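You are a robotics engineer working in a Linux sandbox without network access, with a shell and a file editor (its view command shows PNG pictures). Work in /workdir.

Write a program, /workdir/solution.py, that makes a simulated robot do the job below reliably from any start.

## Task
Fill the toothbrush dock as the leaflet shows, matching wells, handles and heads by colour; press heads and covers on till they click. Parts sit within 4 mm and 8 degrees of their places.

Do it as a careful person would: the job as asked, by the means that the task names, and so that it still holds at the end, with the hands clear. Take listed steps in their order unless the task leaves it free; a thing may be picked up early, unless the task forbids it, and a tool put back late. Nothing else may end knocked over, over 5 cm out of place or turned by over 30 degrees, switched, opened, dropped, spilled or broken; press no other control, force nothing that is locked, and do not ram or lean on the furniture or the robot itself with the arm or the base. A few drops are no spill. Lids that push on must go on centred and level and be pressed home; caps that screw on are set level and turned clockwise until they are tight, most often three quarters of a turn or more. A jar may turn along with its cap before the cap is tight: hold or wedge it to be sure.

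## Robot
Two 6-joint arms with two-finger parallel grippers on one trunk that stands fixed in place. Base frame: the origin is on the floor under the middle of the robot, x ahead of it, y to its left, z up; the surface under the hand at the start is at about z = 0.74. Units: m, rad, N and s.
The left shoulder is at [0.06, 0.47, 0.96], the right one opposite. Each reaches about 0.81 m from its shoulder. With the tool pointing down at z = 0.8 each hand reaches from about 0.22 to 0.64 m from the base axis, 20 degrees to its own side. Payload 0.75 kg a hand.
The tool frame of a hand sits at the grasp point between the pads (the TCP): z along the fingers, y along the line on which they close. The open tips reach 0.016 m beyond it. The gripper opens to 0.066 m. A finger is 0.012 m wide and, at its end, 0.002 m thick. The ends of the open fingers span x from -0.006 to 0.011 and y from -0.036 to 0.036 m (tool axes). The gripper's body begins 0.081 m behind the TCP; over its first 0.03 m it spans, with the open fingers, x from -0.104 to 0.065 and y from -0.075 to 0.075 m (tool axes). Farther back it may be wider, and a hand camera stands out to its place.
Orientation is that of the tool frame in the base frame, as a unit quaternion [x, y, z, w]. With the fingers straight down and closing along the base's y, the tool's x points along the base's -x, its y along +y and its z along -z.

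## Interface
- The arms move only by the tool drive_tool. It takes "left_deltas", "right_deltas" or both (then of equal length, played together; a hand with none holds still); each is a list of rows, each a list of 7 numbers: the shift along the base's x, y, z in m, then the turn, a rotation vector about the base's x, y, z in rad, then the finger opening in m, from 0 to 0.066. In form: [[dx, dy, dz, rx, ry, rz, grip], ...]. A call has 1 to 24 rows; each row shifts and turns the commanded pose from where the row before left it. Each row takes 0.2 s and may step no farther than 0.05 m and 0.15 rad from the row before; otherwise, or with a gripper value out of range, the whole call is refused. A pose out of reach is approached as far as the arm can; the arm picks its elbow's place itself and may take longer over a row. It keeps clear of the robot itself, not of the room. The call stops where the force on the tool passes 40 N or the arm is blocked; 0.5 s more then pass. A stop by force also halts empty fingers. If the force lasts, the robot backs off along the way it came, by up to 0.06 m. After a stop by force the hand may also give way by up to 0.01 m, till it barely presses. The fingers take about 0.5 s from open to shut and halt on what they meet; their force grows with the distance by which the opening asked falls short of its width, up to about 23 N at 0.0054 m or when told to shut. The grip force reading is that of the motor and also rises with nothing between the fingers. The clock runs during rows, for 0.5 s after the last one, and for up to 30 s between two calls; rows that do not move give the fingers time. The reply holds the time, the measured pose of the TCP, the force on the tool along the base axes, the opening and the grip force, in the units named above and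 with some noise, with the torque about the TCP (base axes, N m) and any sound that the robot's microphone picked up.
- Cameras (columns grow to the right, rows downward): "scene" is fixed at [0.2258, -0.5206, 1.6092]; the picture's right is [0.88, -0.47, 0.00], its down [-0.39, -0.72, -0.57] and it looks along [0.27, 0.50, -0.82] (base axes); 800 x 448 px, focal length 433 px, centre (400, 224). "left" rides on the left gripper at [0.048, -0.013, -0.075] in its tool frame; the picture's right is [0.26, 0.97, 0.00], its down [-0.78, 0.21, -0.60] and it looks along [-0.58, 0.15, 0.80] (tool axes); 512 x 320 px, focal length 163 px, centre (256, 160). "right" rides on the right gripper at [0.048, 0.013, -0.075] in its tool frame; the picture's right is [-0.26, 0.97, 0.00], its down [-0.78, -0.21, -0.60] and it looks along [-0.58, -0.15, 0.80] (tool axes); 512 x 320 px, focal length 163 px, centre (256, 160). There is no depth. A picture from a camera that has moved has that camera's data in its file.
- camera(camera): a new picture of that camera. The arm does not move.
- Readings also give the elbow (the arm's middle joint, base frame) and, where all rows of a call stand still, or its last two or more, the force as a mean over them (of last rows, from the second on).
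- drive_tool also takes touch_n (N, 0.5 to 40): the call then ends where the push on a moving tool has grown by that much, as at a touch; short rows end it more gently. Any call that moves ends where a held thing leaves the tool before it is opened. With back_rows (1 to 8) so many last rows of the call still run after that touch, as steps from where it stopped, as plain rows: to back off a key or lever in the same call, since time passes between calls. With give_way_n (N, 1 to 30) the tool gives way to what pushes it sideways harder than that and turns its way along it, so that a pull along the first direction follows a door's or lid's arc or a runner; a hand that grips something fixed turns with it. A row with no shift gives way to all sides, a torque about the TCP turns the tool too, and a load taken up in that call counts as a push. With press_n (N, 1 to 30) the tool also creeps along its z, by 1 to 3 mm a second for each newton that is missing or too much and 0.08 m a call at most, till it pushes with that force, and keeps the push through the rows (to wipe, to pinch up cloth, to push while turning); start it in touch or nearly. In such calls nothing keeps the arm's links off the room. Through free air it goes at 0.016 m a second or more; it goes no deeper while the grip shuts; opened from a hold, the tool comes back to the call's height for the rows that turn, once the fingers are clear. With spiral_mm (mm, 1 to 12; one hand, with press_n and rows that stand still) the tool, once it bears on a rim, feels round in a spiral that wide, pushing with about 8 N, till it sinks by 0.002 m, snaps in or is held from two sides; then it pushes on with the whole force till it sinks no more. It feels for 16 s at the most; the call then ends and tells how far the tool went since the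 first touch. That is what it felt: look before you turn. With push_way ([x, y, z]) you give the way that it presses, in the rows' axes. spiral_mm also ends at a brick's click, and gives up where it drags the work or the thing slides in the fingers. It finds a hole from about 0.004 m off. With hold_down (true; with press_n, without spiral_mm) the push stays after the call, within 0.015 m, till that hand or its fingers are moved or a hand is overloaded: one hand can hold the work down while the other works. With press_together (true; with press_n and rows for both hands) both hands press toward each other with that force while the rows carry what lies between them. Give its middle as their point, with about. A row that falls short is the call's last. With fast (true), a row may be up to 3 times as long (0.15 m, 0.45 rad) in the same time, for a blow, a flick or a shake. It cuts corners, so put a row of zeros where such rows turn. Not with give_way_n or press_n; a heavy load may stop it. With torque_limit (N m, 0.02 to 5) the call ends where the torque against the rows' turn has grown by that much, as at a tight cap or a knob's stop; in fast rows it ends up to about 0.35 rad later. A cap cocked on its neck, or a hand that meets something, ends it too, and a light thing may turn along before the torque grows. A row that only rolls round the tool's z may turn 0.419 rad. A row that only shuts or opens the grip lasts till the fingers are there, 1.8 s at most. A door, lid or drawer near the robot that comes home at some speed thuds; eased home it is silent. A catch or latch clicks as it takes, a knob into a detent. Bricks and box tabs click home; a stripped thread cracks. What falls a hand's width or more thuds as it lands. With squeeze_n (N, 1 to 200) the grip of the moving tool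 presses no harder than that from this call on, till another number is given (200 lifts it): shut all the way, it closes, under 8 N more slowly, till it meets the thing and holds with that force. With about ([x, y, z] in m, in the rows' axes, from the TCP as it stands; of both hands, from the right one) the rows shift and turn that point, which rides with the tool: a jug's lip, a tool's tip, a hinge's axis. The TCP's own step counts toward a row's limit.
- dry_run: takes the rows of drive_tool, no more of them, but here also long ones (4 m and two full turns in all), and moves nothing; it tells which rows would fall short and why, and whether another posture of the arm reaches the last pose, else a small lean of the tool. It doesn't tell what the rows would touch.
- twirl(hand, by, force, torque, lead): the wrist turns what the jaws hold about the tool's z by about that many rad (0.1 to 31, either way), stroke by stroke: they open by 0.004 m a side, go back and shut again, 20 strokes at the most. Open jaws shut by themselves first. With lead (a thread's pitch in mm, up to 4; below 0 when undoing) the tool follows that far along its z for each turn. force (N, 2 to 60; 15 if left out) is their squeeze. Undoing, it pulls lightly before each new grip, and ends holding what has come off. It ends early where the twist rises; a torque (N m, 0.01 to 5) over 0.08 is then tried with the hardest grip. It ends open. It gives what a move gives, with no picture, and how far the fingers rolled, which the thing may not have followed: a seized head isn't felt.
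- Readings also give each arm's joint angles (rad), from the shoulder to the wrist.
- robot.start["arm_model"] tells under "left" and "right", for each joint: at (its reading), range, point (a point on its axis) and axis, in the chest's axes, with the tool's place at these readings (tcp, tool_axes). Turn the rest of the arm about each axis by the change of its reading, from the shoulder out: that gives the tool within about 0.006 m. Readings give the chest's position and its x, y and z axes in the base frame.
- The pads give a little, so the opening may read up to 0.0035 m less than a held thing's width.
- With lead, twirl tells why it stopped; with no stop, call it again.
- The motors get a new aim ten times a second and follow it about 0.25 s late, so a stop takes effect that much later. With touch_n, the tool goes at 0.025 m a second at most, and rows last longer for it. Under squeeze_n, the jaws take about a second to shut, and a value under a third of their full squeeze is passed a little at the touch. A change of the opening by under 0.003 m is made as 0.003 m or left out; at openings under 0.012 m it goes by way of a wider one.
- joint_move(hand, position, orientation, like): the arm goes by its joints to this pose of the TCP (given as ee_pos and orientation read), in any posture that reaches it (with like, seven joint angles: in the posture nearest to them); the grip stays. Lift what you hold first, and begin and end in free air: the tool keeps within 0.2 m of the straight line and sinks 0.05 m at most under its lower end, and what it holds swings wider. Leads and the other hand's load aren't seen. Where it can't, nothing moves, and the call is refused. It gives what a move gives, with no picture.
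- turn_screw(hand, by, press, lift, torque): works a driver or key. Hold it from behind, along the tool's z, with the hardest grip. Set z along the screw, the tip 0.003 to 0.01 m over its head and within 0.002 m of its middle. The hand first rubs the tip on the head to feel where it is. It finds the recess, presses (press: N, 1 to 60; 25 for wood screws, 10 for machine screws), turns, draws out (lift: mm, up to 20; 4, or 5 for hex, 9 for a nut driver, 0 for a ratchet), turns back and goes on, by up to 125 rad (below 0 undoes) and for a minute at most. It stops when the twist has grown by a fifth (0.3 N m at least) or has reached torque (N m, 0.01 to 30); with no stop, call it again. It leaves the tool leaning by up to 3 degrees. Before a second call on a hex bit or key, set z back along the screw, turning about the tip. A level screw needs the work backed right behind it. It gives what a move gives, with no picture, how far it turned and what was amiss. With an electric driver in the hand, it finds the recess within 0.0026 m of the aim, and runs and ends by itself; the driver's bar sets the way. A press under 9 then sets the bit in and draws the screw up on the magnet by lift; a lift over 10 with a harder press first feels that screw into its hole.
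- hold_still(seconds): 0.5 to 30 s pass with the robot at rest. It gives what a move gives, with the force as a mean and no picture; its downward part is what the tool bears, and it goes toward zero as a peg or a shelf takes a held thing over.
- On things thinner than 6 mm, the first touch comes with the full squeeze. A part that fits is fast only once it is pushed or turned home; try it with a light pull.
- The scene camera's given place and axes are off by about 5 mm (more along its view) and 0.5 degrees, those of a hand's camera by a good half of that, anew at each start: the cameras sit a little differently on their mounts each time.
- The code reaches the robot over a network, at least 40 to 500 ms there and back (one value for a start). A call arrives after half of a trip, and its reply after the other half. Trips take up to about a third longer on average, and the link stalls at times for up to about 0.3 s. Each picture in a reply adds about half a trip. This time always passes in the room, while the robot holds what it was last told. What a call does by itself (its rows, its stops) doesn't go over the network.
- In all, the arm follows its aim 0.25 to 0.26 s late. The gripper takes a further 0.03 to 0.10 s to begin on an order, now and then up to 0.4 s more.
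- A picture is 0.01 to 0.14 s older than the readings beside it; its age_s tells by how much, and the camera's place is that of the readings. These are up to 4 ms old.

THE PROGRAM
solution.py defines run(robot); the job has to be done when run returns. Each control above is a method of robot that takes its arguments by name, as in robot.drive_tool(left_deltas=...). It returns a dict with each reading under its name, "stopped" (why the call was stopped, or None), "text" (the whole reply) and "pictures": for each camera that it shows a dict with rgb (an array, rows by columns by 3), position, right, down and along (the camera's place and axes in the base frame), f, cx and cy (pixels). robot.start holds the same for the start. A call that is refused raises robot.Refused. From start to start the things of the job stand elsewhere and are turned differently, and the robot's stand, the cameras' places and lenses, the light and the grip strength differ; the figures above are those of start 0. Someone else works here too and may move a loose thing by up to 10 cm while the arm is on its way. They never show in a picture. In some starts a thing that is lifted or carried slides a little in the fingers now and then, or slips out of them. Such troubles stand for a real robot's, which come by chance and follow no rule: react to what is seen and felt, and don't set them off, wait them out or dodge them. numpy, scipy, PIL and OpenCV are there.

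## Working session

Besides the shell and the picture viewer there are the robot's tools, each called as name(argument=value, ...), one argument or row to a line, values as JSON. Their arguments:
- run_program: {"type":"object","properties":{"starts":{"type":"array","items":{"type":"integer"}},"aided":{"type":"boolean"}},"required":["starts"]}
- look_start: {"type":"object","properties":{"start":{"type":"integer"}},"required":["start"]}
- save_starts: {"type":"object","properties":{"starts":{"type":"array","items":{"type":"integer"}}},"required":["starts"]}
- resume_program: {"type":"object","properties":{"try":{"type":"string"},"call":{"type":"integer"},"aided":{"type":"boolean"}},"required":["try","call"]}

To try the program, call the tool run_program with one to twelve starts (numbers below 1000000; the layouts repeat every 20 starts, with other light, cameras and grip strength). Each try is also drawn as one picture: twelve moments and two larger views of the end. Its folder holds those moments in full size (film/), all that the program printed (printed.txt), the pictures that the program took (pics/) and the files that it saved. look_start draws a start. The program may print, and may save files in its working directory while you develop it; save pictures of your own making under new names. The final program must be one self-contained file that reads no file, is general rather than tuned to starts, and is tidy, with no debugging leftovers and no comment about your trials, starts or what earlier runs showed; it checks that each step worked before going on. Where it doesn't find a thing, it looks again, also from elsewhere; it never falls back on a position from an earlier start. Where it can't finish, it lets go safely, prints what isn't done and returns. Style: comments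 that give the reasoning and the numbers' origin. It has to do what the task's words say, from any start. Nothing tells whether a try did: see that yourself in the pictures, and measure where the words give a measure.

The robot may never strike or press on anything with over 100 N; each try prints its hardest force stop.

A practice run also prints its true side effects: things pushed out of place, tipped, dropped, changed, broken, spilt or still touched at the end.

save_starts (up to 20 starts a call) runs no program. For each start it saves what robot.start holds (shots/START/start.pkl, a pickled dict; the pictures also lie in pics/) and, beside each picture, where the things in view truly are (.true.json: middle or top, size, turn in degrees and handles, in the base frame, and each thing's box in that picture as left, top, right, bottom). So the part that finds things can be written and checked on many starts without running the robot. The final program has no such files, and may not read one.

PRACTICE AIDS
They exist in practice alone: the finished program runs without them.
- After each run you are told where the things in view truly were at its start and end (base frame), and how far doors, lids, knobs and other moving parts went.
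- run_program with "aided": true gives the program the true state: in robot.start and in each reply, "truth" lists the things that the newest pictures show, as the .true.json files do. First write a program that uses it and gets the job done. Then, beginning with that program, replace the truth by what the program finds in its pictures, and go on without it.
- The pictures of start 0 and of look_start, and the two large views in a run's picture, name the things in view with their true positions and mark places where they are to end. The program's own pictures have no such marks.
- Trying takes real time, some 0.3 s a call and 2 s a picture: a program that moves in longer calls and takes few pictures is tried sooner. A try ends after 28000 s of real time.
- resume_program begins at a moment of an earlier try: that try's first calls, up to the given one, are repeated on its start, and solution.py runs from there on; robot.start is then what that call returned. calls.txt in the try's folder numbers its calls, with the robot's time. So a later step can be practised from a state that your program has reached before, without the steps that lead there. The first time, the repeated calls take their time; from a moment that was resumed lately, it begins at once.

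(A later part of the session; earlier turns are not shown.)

```bash
cd /workdir
grep -v "settle\|^    [a-z]* [a-z]* \[\|^    cover\|^    pump\|^    board\|keys\|^board" runs/023_start46/debug.txt | sed -n '/event 15/,$p' | grep -v "vs truth dock\|vs truth .* handle" | cut -c1-200 | head -120
```

```text
   event 15
  final [ 0.6 -0.8 -0.2] tilt 0.2 clicked False
aside cover right t 306 cost 1.19 slant 70 [46.7  0.  24.2] q [ 0.6  0.7  2.3 -0.7 -1.1  0.1] [ 360. -120.  740.] [0. 0. 1.]
  look cover [77 92] | low:
   event 16
   vs truth cover [ 4.3 -0.6  0.2] tilt 98.4/99 [0.736, 0.78] hold 
  width 23.7
  look cover [ 63 119] | low:
   event 17
   vs truth cover [8.1 4.5 5. ] tilt 1.6/1 [0.779, 0.863] hold [49.5 -0.4 20. ]
  look cover [122 175] | low:
   event 18
   vs truth cover [7.4 0.  5.3] tilt 1.2/0 [0.74, 0.824] hold 
aside cover right t 366 cost 2.90 slant 110 [58.5  0.  -8.3] q [ 1.2  1.1  0.9 -0.3  1.1  1.3] [288.  60. 753.] [1. 0. 0.]
  look cover [45 75] | low: yellow head [ 7 29]
   event 19
   vs truth cover [ 7.2  1.5 -1. ] tilt 82.8/82 [0.74, 0.777] hold 
  width 24.2
  look cover [ 96 127] | low:
   event 20
   vs truth cover [ 6.7 -1.8 -1. ] tilt 90.7/89 [0.788, 0.815] hold [ 58.5   0.1 -15.7]
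  look cover [ 90 137] | low:
   event 21
   vs truth cover [ 6.8 -1.   2.4] tilt 88.9/90 [0.737, 0.768] hold 
aside blue head right t 426 cost 0.49 slant 20 [10.   0.  26.4] q [ 1.   0.7  1.7  0.1  0.5 -0. ] [330. -30. 740.] [0. 0. 1.]
  look blue head [19 45] | low: dock [ 38 130]
   event 22
   vs truth blue head [ 7.5  1.8 -0.1] tilt 0.1/0 [0.748, 0.816] hold 
TROUBLE the blue head is not where it was
revise dock [403 953] board [318 337] board [289 362] blue handle [401 611] pink handle [505 694] green handle [532 790] yellow handle [534 753] pump [255 310] blue head [158 223] pink head [192 203] 
  gone blue head
blue head strength 0.55 [ 495.  -188.9  746. ] [-0. -0.  1.]
  worst fit 0.62 afresh False
survey t 513 16 things; missing []
aside blue head right t 513 cost 0.43 slant 20 [10.   0.  26.4] q [ 1.   0.7  1.7  0.1  0.5 -0. ] [330. -30. 740.] [0. 0. 1.]
  look blue head [24 33] | low: yellow head [14 43]
   event 23
   vs truth blue head [8.1 3.9 0.3] tilt 0.1/0 [0.748, 0.816] hold 
TROUBLE the blue head is not where it was
revise dock [ 543 1225] board [439 473] board [370 448] blue handle [540 786] pink handle [603 837] green handle [537 822] yellow handle [643 943] pump [332 394] pink head [287 302] green head [314 37
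  gone blue head
blue head strength 0.56 [ 496.4 -188.8  745.8] [-0.1 -0.   1. ]
  worst fit 0.66 afresh False
survey t 593 16 things; missing []
fit green head right t 593 cost 4.20 slant 50 [17.1  0.  15.2] q [0.8 0.9 0.9 0.  0.5 0. ]
  look green head [36 55] | low: dock [ 68 199]
   event 24
   vs truth green head [ 3.7 -2.9  0.7] tilt 0.3/0 [0.748, 0.816] hold 
  width 13.5
  look green head [40 46] green handle [71 98] | low:
   event 25
   vs truth green head [7.2 1.7 5.8] tilt 1.6/0 [0.901, 0.969] hold [16.5  0.3 13.2]
  look green head [40 43] green handle [ 70 101] | low:
   event 26
   vs truth green head [7.  1.4 5.4] tilt 0.9/1 [0.892, 0.961] hold [16.3  0.2 13.2]
  stage 14 [ 2.7  2.2 23.4] [-0.3  0.2  4.2]
  stage 13 [ 2.8  2.3 23.5] [2.7 3.5 2.3]
  stage 26 [ 1.   1.3 27.1] [ 3.8  4.2 -0.5]
  look green head [42 45] green handle [ 74 102] | low:
   event 27
   vs truth green head [7.2 0.9 5.9] tilt 1.1/1 [0.894, 0.963] hold [16.2  0.2 13.6]
  look green head [40 44] green handle [ 78 105] | low:
   event 28
   vs truth green head [6.7 0.5 6. ] tilt 0.3/1 [0.891, 0.96] hold [15.9  0.2 13.8]
  stage 14 [ 2.   2.1 24. ] [-3.7 -4.   2.8]
  stage 13 [ 2.6  2.9 24.1] [1.  1.9 3.1]
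  stage 26 [ 0.7  1.2 26.1] [ 1.1  0.2 -0.5]
  look green head [40 44] green handle [ 82 104] | low:
   event 29
   vs truth green head [7.2 0.7 5.7] tilt 0.3/2 [0.893, 0.961] hold [15.8  0.2 13.9]
  look green head [42 45] green handle [ 82 105] | low:
   event 30
   vs truth green head [7.1 0.3 5.1] tilt 0.5/2 [0.891, 0.96] hold [15.9  0.2 13.9]
  stage 14 [ 3.   2.5 24.3] [0.7 2.7 2.8]
  stage 13 [ 2.8  2.6 24.3] [1.5 1.3 3.4]
  stage 26 [ 1.4  2.2 30.8] [3.6 3.6 0.1]
  look green head [40 44] green handle [ 76 103] | low:
   event 31
   vs truth green head [7.  1.1 5.2] tilt 0.7/2 [0.897, 0.965] hold [15.9  0.2 14.3]
  look green head [41 43] green handle [ 82 106] | low:
   event 32
   vs truth green head [7.4 1.3 5.7] tilt 0.6/1 [0.891, 0.96] hold [15.9  0.2 14. ]
  stage 14 [ 2.9  2.2 24.3] [0.8 1.3 3.7]
  stage 13 [ 2.4  1.9 24.3] [2.4 3.  3.7]
  stage 26 [ 0.8  0.5 27.2] [4.9 4.3 0.7]
TROUBLE the green head does not go in
revise dock [ 454 1088] board [398 449] board [273 335] blue handle [422 604] pink handle [523 718] green handle [581 838] yellow handle [622 907] pump [405 459] pink head [189 199] green head [240 26
  worst fit 0.64 afresh False
survey t 799 16 things; missing []
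fit green head right t 799 cost 1.30 slant 49 [15.8  0.2 14.2] q [ 0.8  0.9  0.8 -0.   0.5  0.1]
  look green head [40 46] green handle [ 76 104] | low:
   event 33
   vs truth green head [6.8 0.6 4.4] tilt 0.6/1 [0.896, 0.965] hold [16.2  0.2 13.6]
  look green head [39 45] green handle [ 83 108] | low:
   event 34
   vs truth green head [6.6 1.1 4.8] tilt 0.4/1 [0.891, 0.96] hold [16.   0.2 13.6]
  stage 14 [ 4.   1.2 22.7] [4.2 2.3 2.7]
  stage 13 [ 3.1  0.9 22.9] [-3.4 -4.4  3.6]
  stage 26 [ 1.3 -0.4 23.3] [ 0.6 -0.1 -1.3]
  look green head [39 46] green handle [ 83 109] | low: dock [ 4 16]
   event 35
   vs truth green head [6.4 0.8 4.7] tilt 0.2/2 [0.89, 0.959] hold [15.9  0.2 14. ]
  look green head [42 46] green handle [ 79 109] | low: dock [ 4 16]
   event 36
   vs truth green head [6.7 0.8 4.7] tilt 1.5/2 [0.891, 0.959] hold [16.2  0.2 13.7]
  stage 14 [ 1.8  1.3 23.2] [1.7 0.6 0.2]
  stage 13 [ 1.8  1.8 23.2] [-1.2 -0.8  1.5]
  stage 26 [ 1.3  0.4 26.3] [4.6 5.3 0.6]
  look green head [39 46] green handle [ 79 105] | low:
   event 37
   vs truth green head [6.9 1.5 5.2] tilt 0.1/1 [0.894, 0.962] hold [15.9  0.2 13.9]
  look green head [40 44] green handle [ 85 110] | low: dock [ 6 18]
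   event 38
   vs truth green head [7.2 0.4 4.7] tilt 0.9/1 [0.892, 0.96] hold [15.8  0.2 14.2]
  stage 14 [ 2.7  2.7 23.6] [0.1 1.  4.3]
  stage 13 [ 1.4  2.6 23.6] [-4.6 -5.1  3.4]
  stage 26 [ 1.2  0.4 27.2] [2.1 3.4 0.9]
  look green head [39 43] green handle [ 83 107] | low: dock [ 4 17]
   event 39
   vs truth green head [7.  0.3 4.8] tilt 0.1/3 [0.894, 0.963] hold [15.6  0.3 14.1]
```

```bash
cd /workdir; wc -l src/*.py; ls runs | tail -30
```

```text
   155 src/a_geometry.py
   207 src/b_things.py
   409 src/c_vision.py
   295 src/d_search.py
   161 src/e_motion.py
   359 src/f_planning.py
   600 src/g_job.py
     4 src/h_run.py
  2190 total
019_start16
019_start17
019_start18
019_start19
019_start3
019_start5
019_start7
019_start8
019_start9
020_start13
020_start28
020_start3
020_start8
021_start23
021_start33
022_start28
022_start48
022_start8
023_start21
023_start23
023_start31
023_start33
023_start34
023_start40
023_start42
023_start44
023_start45
023_start46
023_start47
023_start8
```

```bash
cd /workdir; cat src/a_geometry.py src/b_things.py
```

```text
"""Fill the toothbrush dock: handles, then heads, then covers, then the pump.

The arms' readings are off by millimetres and degrees, so nothing is placed by them alone. One Kalman filter holds the
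errors of both arms and all cameras together with the pose of every thing, and each picture refines it by the outlines
that it shows. Each part is looked at again before it is taken, before it is set in, and after it is let go.
Lengths are in m and angles in rad, unless a table says mm or degrees.
"""
import collections
import contextlib
import functools
import itertools

import cv2
import numpy as np
from scipy import linalg, ndimage, spatial
from scipy.sparse import csgraph
from scipy.spatial.transform import Rotation

MM = 0.001
DEG = np.pi / 180
TABLE = 0.74
EYE = np.eye(3)
UP = EYE[2]
dbg = say = lambda *a: None  #dev


class Trouble(Exception):
    """A step did not work out; whoever catches this looks again and plans anew."""


# ---------------------------------------------------------------- geometry

def turn(vector):
    return Rotation.from_rotvec(vector).as_matrix()


def turn_vector(matrix):
    return Rotation.from_matrix(matrix).as_rotvec()


def about(axis, angle):
    """Rotation about coordinate axis 0, 1 or 2; an array of angles gives an array of matrices."""
    cos, sin = np.cos(angle), np.sin(angle)
    i, j = (axis + 1) % 3, (axis + 2) % 3
    matrix = np.zeros(np.shape(angle) + (3, 3))
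    matrix[..., axis, axis] = 1
    matrix[..., i, i] = matrix[..., j, j] = cos
    matrix[..., j, i], matrix[..., i, j] = sin, -sin
    return matrix


def unit(vector):
    return vector / (np.linalg.norm(vector, axis=-1, keepdims=True) + 1e-12)


def swing(start, end):
    """The shortest rotation that takes one direction to another."""
    normal = np.cross(start, end)
    return turn(unit(normal) * np.arctan2(np.linalg.norm(normal), start @ end))


def frame_along(axis):
    """Some axes whose z is this one."""
    return about(2, np.arctan2(axis[..., 1], axis[..., 0])) @ about(1, np.arccos(np.clip(axis[..., 2], -1, 1)))


def angle_between(one, other):
    return np.arccos(np.clip(one @ other, -1, 1))


def twists(point, axes):
    """6 x 6: the motions (speed at the base origin, spin) of shifts along three axes and of turns about them."""
    return np.block([[axes, np.cross(point, axes.T).T], [np.zeros((3, 3)), axes]])


# ---------------------------------------------------------------- kinematics

# The arm as robot.start["arm_model"] describes it: waist, shoulder, elbow and a spherical wrist. The right arm mirrors
# the left. The elbow reads STRAIGHT when it is stretched. The model's third joint never moves and is left out.
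SIDE = {"left": -1, "right": 1}
OTHER = {"left": "right", "right": "left"}
SHOULDER = {hand: np.array([0.06, -0.47 * side, 0.96]) for hand, side in SIDE.items()}
UPPER_ARM, FOREARM, HAND, STRAIGHT = 0.3058, 0.3, 0.2, 0.196
JOINT_LOW = np.array([-3.054, -1.815, 0.035, -3.054, -1.833, -3.054])
JOINT_HIGH = np.array([3.054, 1.222, 3.107, 3.054, 2.199, 3.054])
FLANGE = about(1, np.pi / 2)
OPEN = 0.066


def chain(hand, q):
    """Tool position and axes, and a point on and the direction of each joint's axis; q may hold many postures."""
    side, q = SIDE[hand], np.moveaxis(q, -1, 0)
    waist = about(2, side * q[0])
    elbow = SHOULDER[hand] + UPPER_ARM * (waist @ about(1, q[1] + STRAIGHT - np.pi / 2))[..., 0]
    fore = waist @ about(1, q[1] + q[2] - np.pi / 2)
    wrist = elbow + FOREARM * fore[..., 0]
    palm = fore @ about(0, side * q[3]) @ about(1, q[4])
    axes = palm @ about(0, side * q[5]) @ FLANGE
    shoulder = np.broadcast_to(SHOULDER[hand], elbow.shape)
    points = np.stack([shoulder, shoulder, elbow, wrist, wrist, wrist], -2)
    ways = np.stack([side * waist[..., 2], waist[..., 1], waist[..., 1], side * fore[..., 0], palm[..., 1],
                     side * palm[..., 0]], -2)
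    return wrist + HAND * axes[..., 2], axes, points, ways


def jacobian(hand, q):
    """6 x 6: how the tool shifts and turns with each joint."""
    position, _, points, ways = chain(hand, q)
    return np.vstack([np.cross(ways, position - points).T, ways.T])


def solve_joints(hand, position, axes, like=None):
    """Elbow-up joint angles for one pose or many; NaN where out of reach. Of the wrist's two postures it takes the
    one nearer to `like`, or else the one with less roll of the forearm."""
    side = SIDE[hand]
    reach = position - HAND * axes[..., 2] - SHOULDER[hand]
    cos = ((reach ** 2).sum(-1) - UPPER_ARM ** 2 - FOREARM ** 2) / (2 * UPPER_ARM * FOREARM)
    bend = np.arccos(np.where(np.abs(cos) < 1, cos, np.nan))
    rise = (np.arctan2(reach[..., 2], np.hypot(reach[..., 0], reach[..., 1]))
            + np.arctan2(FOREARM * np.sin(bend), UPPER_ARM + FOREARM * np.cos(bend)))
    heading = np.arctan2(reach[..., 1], reach[..., 0])
    rest = np.swapaxes(about(2, heading) @ about(1, bend - rise), -1, -2) @ axes @ FLANGE.T
    q = np.stack([side * heading, np.pi / 2 - STRAIGHT - rise, bend + STRAIGHT,
                  side * np.arctan2(rest[..., 1, 0], -rest[..., 2, 0]), np.arccos(np.clip(rest[..., 0, 0], -1, 1)),
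                  side * np.arctan2(rest[..., 0, 1], rest[..., 0, 2])], -1)
    flipped = q * [1, 1, 1, 1, -1, 1] - np.sign(q) * [0, 0, 0, np.pi, 0, np.pi]
    like = np.zeros(6) if like is None else like
    cost = [np.abs(option - like)[..., 3::2] @ [[4], [1]] for option in (q, flipped)]
    return np.where(cost[0] <= cost[1], q, flipped)


def refine_joints(hand, q, position, axes, doubt):
    """The joint readings are coarse (0.8 mm at the tool), so they are fitted to a finer reading of the tool's pose.
    `doubt` is that of the joints, the position and the axes."""
    guess = q
    for _ in range(2):
        at, turned = chain(hand, q)[:2]
        scale = np.repeat(doubt[1:], 3)
        rows = np.vstack([jacobian(hand, q) / scale[:, None], np.eye(6) / doubt[0]])
        miss = np.r_[np.r_[position - at, turn_vector(axes @ turned.T)] / scale, (guess - q) / doubt[0]]
        q = q + np.linalg.lstsq(rows, miss, rcond=None)[0]
    return q


def tool_axes(heading, tilt):
    """Fingers tilted from straight down toward a heading, closing level, with the camera on the lower side."""
    return about(2, heading) @ about(1, np.pi - tilt)


def camera_mount(hand):
    """Place and axes (right, down, along) of a hand's camera in its tool frame: the task's figures, to more digits."""
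    side = SIDE[hand]
    along = unit(np.array([-0.5771, -0.1529 * side, 0.8022]))
    right = unit(np.cross(UP, along)) * -1
    return np.array([0.0484, 0.013 * side, -0.0748]), np.stack([right, np.cross(along, right), along], 1)
# ---------------------------------------------------------------- the things

COLOURS = ("blue", "pink", "green", "yellow")

# Profiles of the round parts as measured in close pictures: height (mm), radius (mm), and the look of the stretch that
# begins there. "own" is the part's colour; None has no look that could be told from a background.
PROFILES = {
    "handle": [(0, 0, "own"), (0, 13.15, "own"), (48, 13.5, "own"), (111.7, 12.35, "own"), (111.7, 9.8, "white"),
               (120.5, 9.6, "white"), (120.5, 2, None), (139, 2, None), (139, 0, None)],
    "head": [(0, 0, "own"), (0, 7.3, "own"), (19.5, 7.4, "own"), (29, 5.25, "own"), (38, 3.8, None), (48, 3.6, None),
             (48, 7, None), (68, 7, None), (68, 0, None)],
    "cover": [(0, 0, "white"), (0, 13, "white"), (9, 13, "white"), (9, 12.4, "clear"), (82, 11.3, "clear"),
              (84, 9.5, "clear"), (84, 0, None)],
    "pump": [(0, 0, "pale"), (0, 17, "pale"), (20, 17, "red"), (34, 17, None), (46, 17, "pale"), (98, 17, "pale"),
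             (104, 14, "pale"), (104, 11.8, "red"), (122, 11.8, "red"), (126, 9, "red"), (126, 0, None)],
}
# Length, width, height and look of the dock and of the two boards that the parts come on.
BOXES = {"dock": (0.3, 0.08, 0.036, None), "board": (0.2, 0.13, 0.008, "wood")}
# The wells' middles along the dock, the ring painted round the coloured ones (outer, inner radius), and their depth.
WELLS = np.array([-115, -60, -5, 50, 112]) * MM
RING = (23.6 * MM, 16.45 * MM)
WELL_DEPTH = 0.024
# Corners of a finger in the tool frame, y counted from its pad; fitted to the hand cameras' pictures. Each edge is
# (corner, corner, the share of it that is straight, a corner on its inner side).
FINGER_CORNERS = np.array([[9.63, 0.11, 15.71], [-1.47, 0.04, 15.65], [-26.56, 6.96, -54.04], [8.78, 2.65, 13.5],
                           [15.25, 19.1, -20.61]]) * MM
FINGER_EDGES = ((0, 1, np.linspace(0.3, 0.7, 3), 4), (1, 2, np.linspace(0.06, 0.75, 12), 4),
                (3, 4, np.linspace(0.06, 0.6, 10), 2))


class Lathe:
    """A round surface about the z axis through `centre`."""
    CIRCLE = np.c_[np.cos(np.arange(28) * np.pi / 14), np.sin(np.arange(28) * np.pi / 14), np.zeros(28)]

    def __init__(self, profile, colour=None, centre=(0, 0, 0)):
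        self.z, self.r = np.array([node[:2] for node in profile]).T * MM
        self.looks = [colour if node[2] == "own" else node[2] for node in profile]
        self.normals = unit(np.c_[np.diff(self.z), -np.diff(self.r)])
        self.centre = np.array(centre)
        self.cones = [(self.z[i], self.r[i], self.z[i + 1], self.r[i + 1]) for i in range(len(profile) - 1)
                      if self.z[i + 1] > self.z[i]]
        self.corners = np.concatenate([self.CIRCLE[::2] * r + UP * z for z, r in zip(self.z, self.r)])

    def outline(self, eye):
        """Yields (points, tangents, outward ways, look inside) of each edge that faces the eye."""
        eye = eye - self.centre
        for edge in itertools.chain(self.flanks(eye), self.rims(eye)):
            if edge[3] and len(edge[0]):
                yield (edge[0] + self.centre,) + edge[1:]

    def flanks(self, eye):
        for i in np.nonzero(np.diff(self.z) > 4 * MM)[0]:
            length = self.z[i + 1] - self.z[i]
            slope = (self.r[i + 1] - self.r[i]) / length
            grazing = (self.r[i] + slope * (eye[2] - self.z[i])) / np.hypot(*eye[:2])
            if abs(grazing) < 0.9:
                count = int(np.clip(length / (2.5 * MM), 3, 20))
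                rise = np.tile((np.arange(count) + 0.7) / (count + 0.4), 2)[:, None] * length
                angle = np.repeat(np.arctan2(eye[1], eye[0]) + np.array([1, -1]) * np.arccos(grazing), count)
                out = np.c_[np.cos(angle), np.sin(angle), 0 * angle]
                yield out * (self.r[i] + slope * rise) + UP * (self.z[i] + rise), out * slope + UP, out, self.looks[i]

    def rims(self, eye):
        out = self.CIRCLE
        for i in range(1, len(self.z) - 1):
            points, tangents = out * self.r[i] + UP * self.z[i], np.cross(UP, out)
            (r0, z0), (r1, z1) = self.normals[i - 1:i + 1]
            normals = [out * r0 + UP * z0, out * r1 + UP * z1]
            facing = [(unit(eye - points) * normal).sum(1) for normal in normals]
            looks = self.looks[i - 1:i + 1]
            if r0 * z1 - z0 * r1 > 0.05:
                for side in (0, 1):
                    keep = (facing[side] > 0.1) & (facing[1 - side] < 0)
                    yield points[keep], tangents[keep], (normals[0] + normals[1])[keep], looks[side]
            if looks[0] != looks[1]:
                # Where two looks meet, the edge is sought by the one that is not white.
                side = int(looks[0] in ("white", "pale", None))
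                way = (out * -z1 + UP * r1) * -1 if side else out * -z0 + UP * r0
                keep = (facing[side] > 0.15) & (facing[1 - side] > 0)
                if looks[1 - side] or max(abs(z0), abs(z1)) > 0.5:
                    yield points[keep], tangents[keep], way[keep], looks[side]

    def hides(self, eye, points, slack):
        """Which points lie behind this solid, thinned by `slack`, as seen from the eye."""
        eye, rays = eye - self.centre, points - eye
        rise = np.where(np.abs(rays[:, 2]) < 1e-9, 1e-9, rays[:, 2])
        flat, across = (rays[:, :2] ** 2).sum(1), rays[:, :2] @ eye[:2]
        hidden = np.zeros(len(points), bool)
        for z0, r0, z1, r1 in self.cones:
            ends = (z0 + slack - eye[2]) / rise, (z1 - slack - eye[2]) / rise
            first, last = np.maximum(np.minimum(*ends), 0), np.minimum(np.maximum(*ends), 0.997)
            slope = (r1 - r0) / (z1 - z0)
            radius = r0 - slack + slope * (eye[2] - z0)
            a, b = flat - (slope * rise) ** 2, across - radius * slope * rise
            shares = np.stack([first, last, np.clip(-b / np.maximum(a, 1e-12), first, last)])
            hidden |= (last > first) & ((a * shares ** 2 + 2 * b * shares).min(0) + eye[:2] @ eye[:2] < radius ** 2)
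        return hidden


class Box:
    """A box that stands on the origin."""

    def __init__(self, length, width, height, look):
        self.half, self.look = np.array([length, width, height]) / 2, look
        self.centre = UP * height / 2
        self.corners = self.centre + self.half * list(itertools.product(np.linspace(-1, 1, 11), (-1, 1), (-1, 1)))

    def outline(self, eye):
        eye = eye - self.centre
        for along, (one, other) in itertools.product((0, 1), itertools.product((-1, 1), repeat=2)):
            across = 1 - along
            if self.look and (one * eye[across] > self.half[across]) != (other * eye[2] > self.half[2]):
                out = one * EYE[across] + other * UP
                points = self.centre + self.half * (out + np.outer(np.linspace(-0.9, 0.9, 14), EYE[along]))
                yield points, np.tile(EYE[along], (14, 1)), np.tile(out, (14, 1)), self.look

    def hides(self, eye, points, slack):
        rays = points - eye
        rays = np.where(np.abs(rays) < 1e-9, 1e-9, rays)
        ends = [(self.centre + sign * (self.half - slack) - eye) / rays for sign in (-1, 1)]
        return np.maximum(np.minimum(*ends).max(1), 0) < np.minimum(np.maximum(*ends).min(1), 0.997)


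def finger_outline(width):
    for mirror in (1, -1):
        corners = (FINGER_CORNERS + [0, width / 2, 0]) * [1, mirror, 1]
        for start, end, shares, inner in FINGER_EDGES:
            points = corners[start] + np.outer(shares, corners[end] - corners[start])
            yield points, np.tile(corners[end] - corners[start], (len(shares), 1)), points - corners[inner], "dark"


class Thing:
    """Its origin is the middle of its foot (a cover's open end) and its z axis points to its top. The pose is in the
    base frame, or in the tool frame while a hand holds it. The dock's `colour` lists those of its wells."""

    def __init__(self, kind, colour, position, axes):
        self.kind, self.colour, self.position, self.axes = kind, colour, np.array(position, float), axes
        self.hand = self.columns = self.doubt = self.seat = None
        self.pegs, self.lost = [], False
        if kind in BOXES:
            self.solid = Box(*BOXES[kind])
        else:
            self.solid = Lathe(PROFILES[kind], colour)
            self.length, self.radius = self.solid.z.max(), self.solid.r.max()
        self.surfaces = [self.solid]
        if kind == "dock":
            outer, inner = np.array(RING) / MM
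            ring = [(0, outer + 3, None), (0, outer, "own"), (0, inner, None), (-5, inner, None)]
            self.surfaces += [Lathe(ring, name, (x, 0, BOXES[kind][2])) for x, name in zip(WELLS, colour)]

    def __str__(self):
        return f"{self.colour} {self.kind}" if self.colour in COLOURS else self.kind


# ---------------------------------------------------------------- the robot's shape

# A finger's cross-sections in the tool frame (mm): z, x from and to, and y from and to, counted from its pad. The
# body is a set of balls (x, y, z, radius): rail, motor, wrist, the block on the -x side and the camera on the +x side.
# Both follow the task's spans and the pictures of one hand taken by the other.
FINGER_SECTIONS = np.array([[15.7, -1.5, 9.6, 0, 2], [3, -6, 11, 0, 7.7], [-20.6, -14.5, 16, 3, 19],
                            [-54, -27, 25, 7, 35], [-81, -30, 30, 7, 40]])
BODY_BALLS = np.array([[x, y, -99, 21] for x in (-12, 12) for y in (-58, -29, 0, 29, 58)]
                      + [[0, 0, -130, 42], [0, 0, -165, 40], [0, 0, -200, 40], [-45, 0, -130, 27], [-82, -8, -102, 26],
                         [-82, 8, -102, 26], [-75, 0, -122, 28], [48, 0, -92, 22], [35, 0, -110, 22]]) * MM
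ARM_RADIUS = 0.04
PADS = np.array([3.5, 0, 8.5]) * MM


def finger_balls():
    balls = []
    for z in (14.5, 11, 6, 0, -8, -18, -30, -45, -62):
        low, high, inner, outer = (np.interp(-z, -FINGER_SECTIONS[:, 0], column) for column in FINGER_SECTIONS.T[1:])
        radius = (outer - inner) / 2
        balls += [[x, inner + radius, z, radius] for x in np.linspace(low + radius, high - radius, 3)]
    return np.array(balls) * MM


FINGER_BALLS = np.vstack([finger_balls(), finger_balls() * [1, -1, 1, 1]])
# Where along upper arm and forearm a ball lies, as shares of shoulder, elbow and wrist.
LINK_BALLS = np.array([np.roll([1 - share, share, 0], link) for link in (0, 1) for share in (0.2, 0.4, 0.6, 0.8, 1)])[:-1]


def hand_balls(hand, widths, load=None):
    """Centres in the tool frame, for n openings, and radii of balls that enclose a hand and what it holds."""
    balls = [FINGER_BALLS, BODY_BALLS, [[48 * MM, 13 * MM * SIDE[hand], -80 * MM, 18 * MM]]]
    if load:
        heights = np.linspace(0.5 * load.radius, load.length - 0.5 * load.radius, 9)
        balls.append(np.c_[load.position + np.outer(heights, load.axes[:, 2]), np.full(9, load.radius)])
    balls = np.concatenate(balls)
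    sides = np.sign(balls[:, 1]) * (np.arange(len(balls)) < len(FINGER_BALLS))
    return balls[:, :3] + np.multiply.outer(np.ravel(widths) / 2, np.outer(sides, EYE[1])), balls[:, 3]


def arm_balls(model, hand, q, widths, load=None):
    """Centres in the base frame, for n postures, and radii of balls that enclose a whole arm."""
    position, axes, points, _ = model.true_chain(hand, q)
    local, radii = hand_balls(hand, widths, load)
    centres = np.concatenate([LINK_BALLS @ points[:, 1:4], position[:, None] + local @ np.swapaxes(axes, 1, 2)], 1)
    return centres, np.r_[np.full(len(LINK_BALLS), ARM_RADIUS), radii]


def behind(eye, points, centres, radii):
    """Which points the balls hide from the eye. Those round the eye itself are the camera's own."""
    centres, radii = centres - eye, radii * (np.linalg.norm(centres - eye, axis=1) > radii + 5 * MM)
    along = unit(points - eye) @ centres.T
    nearest = np.clip(along, 0, np.linalg.norm(points - eye, axis=-1, keepdims=True))
    return ((centres ** 2).sum(1) - 2 * nearest * along + nearest ** 2 < radii ** 2).any(-1)
```

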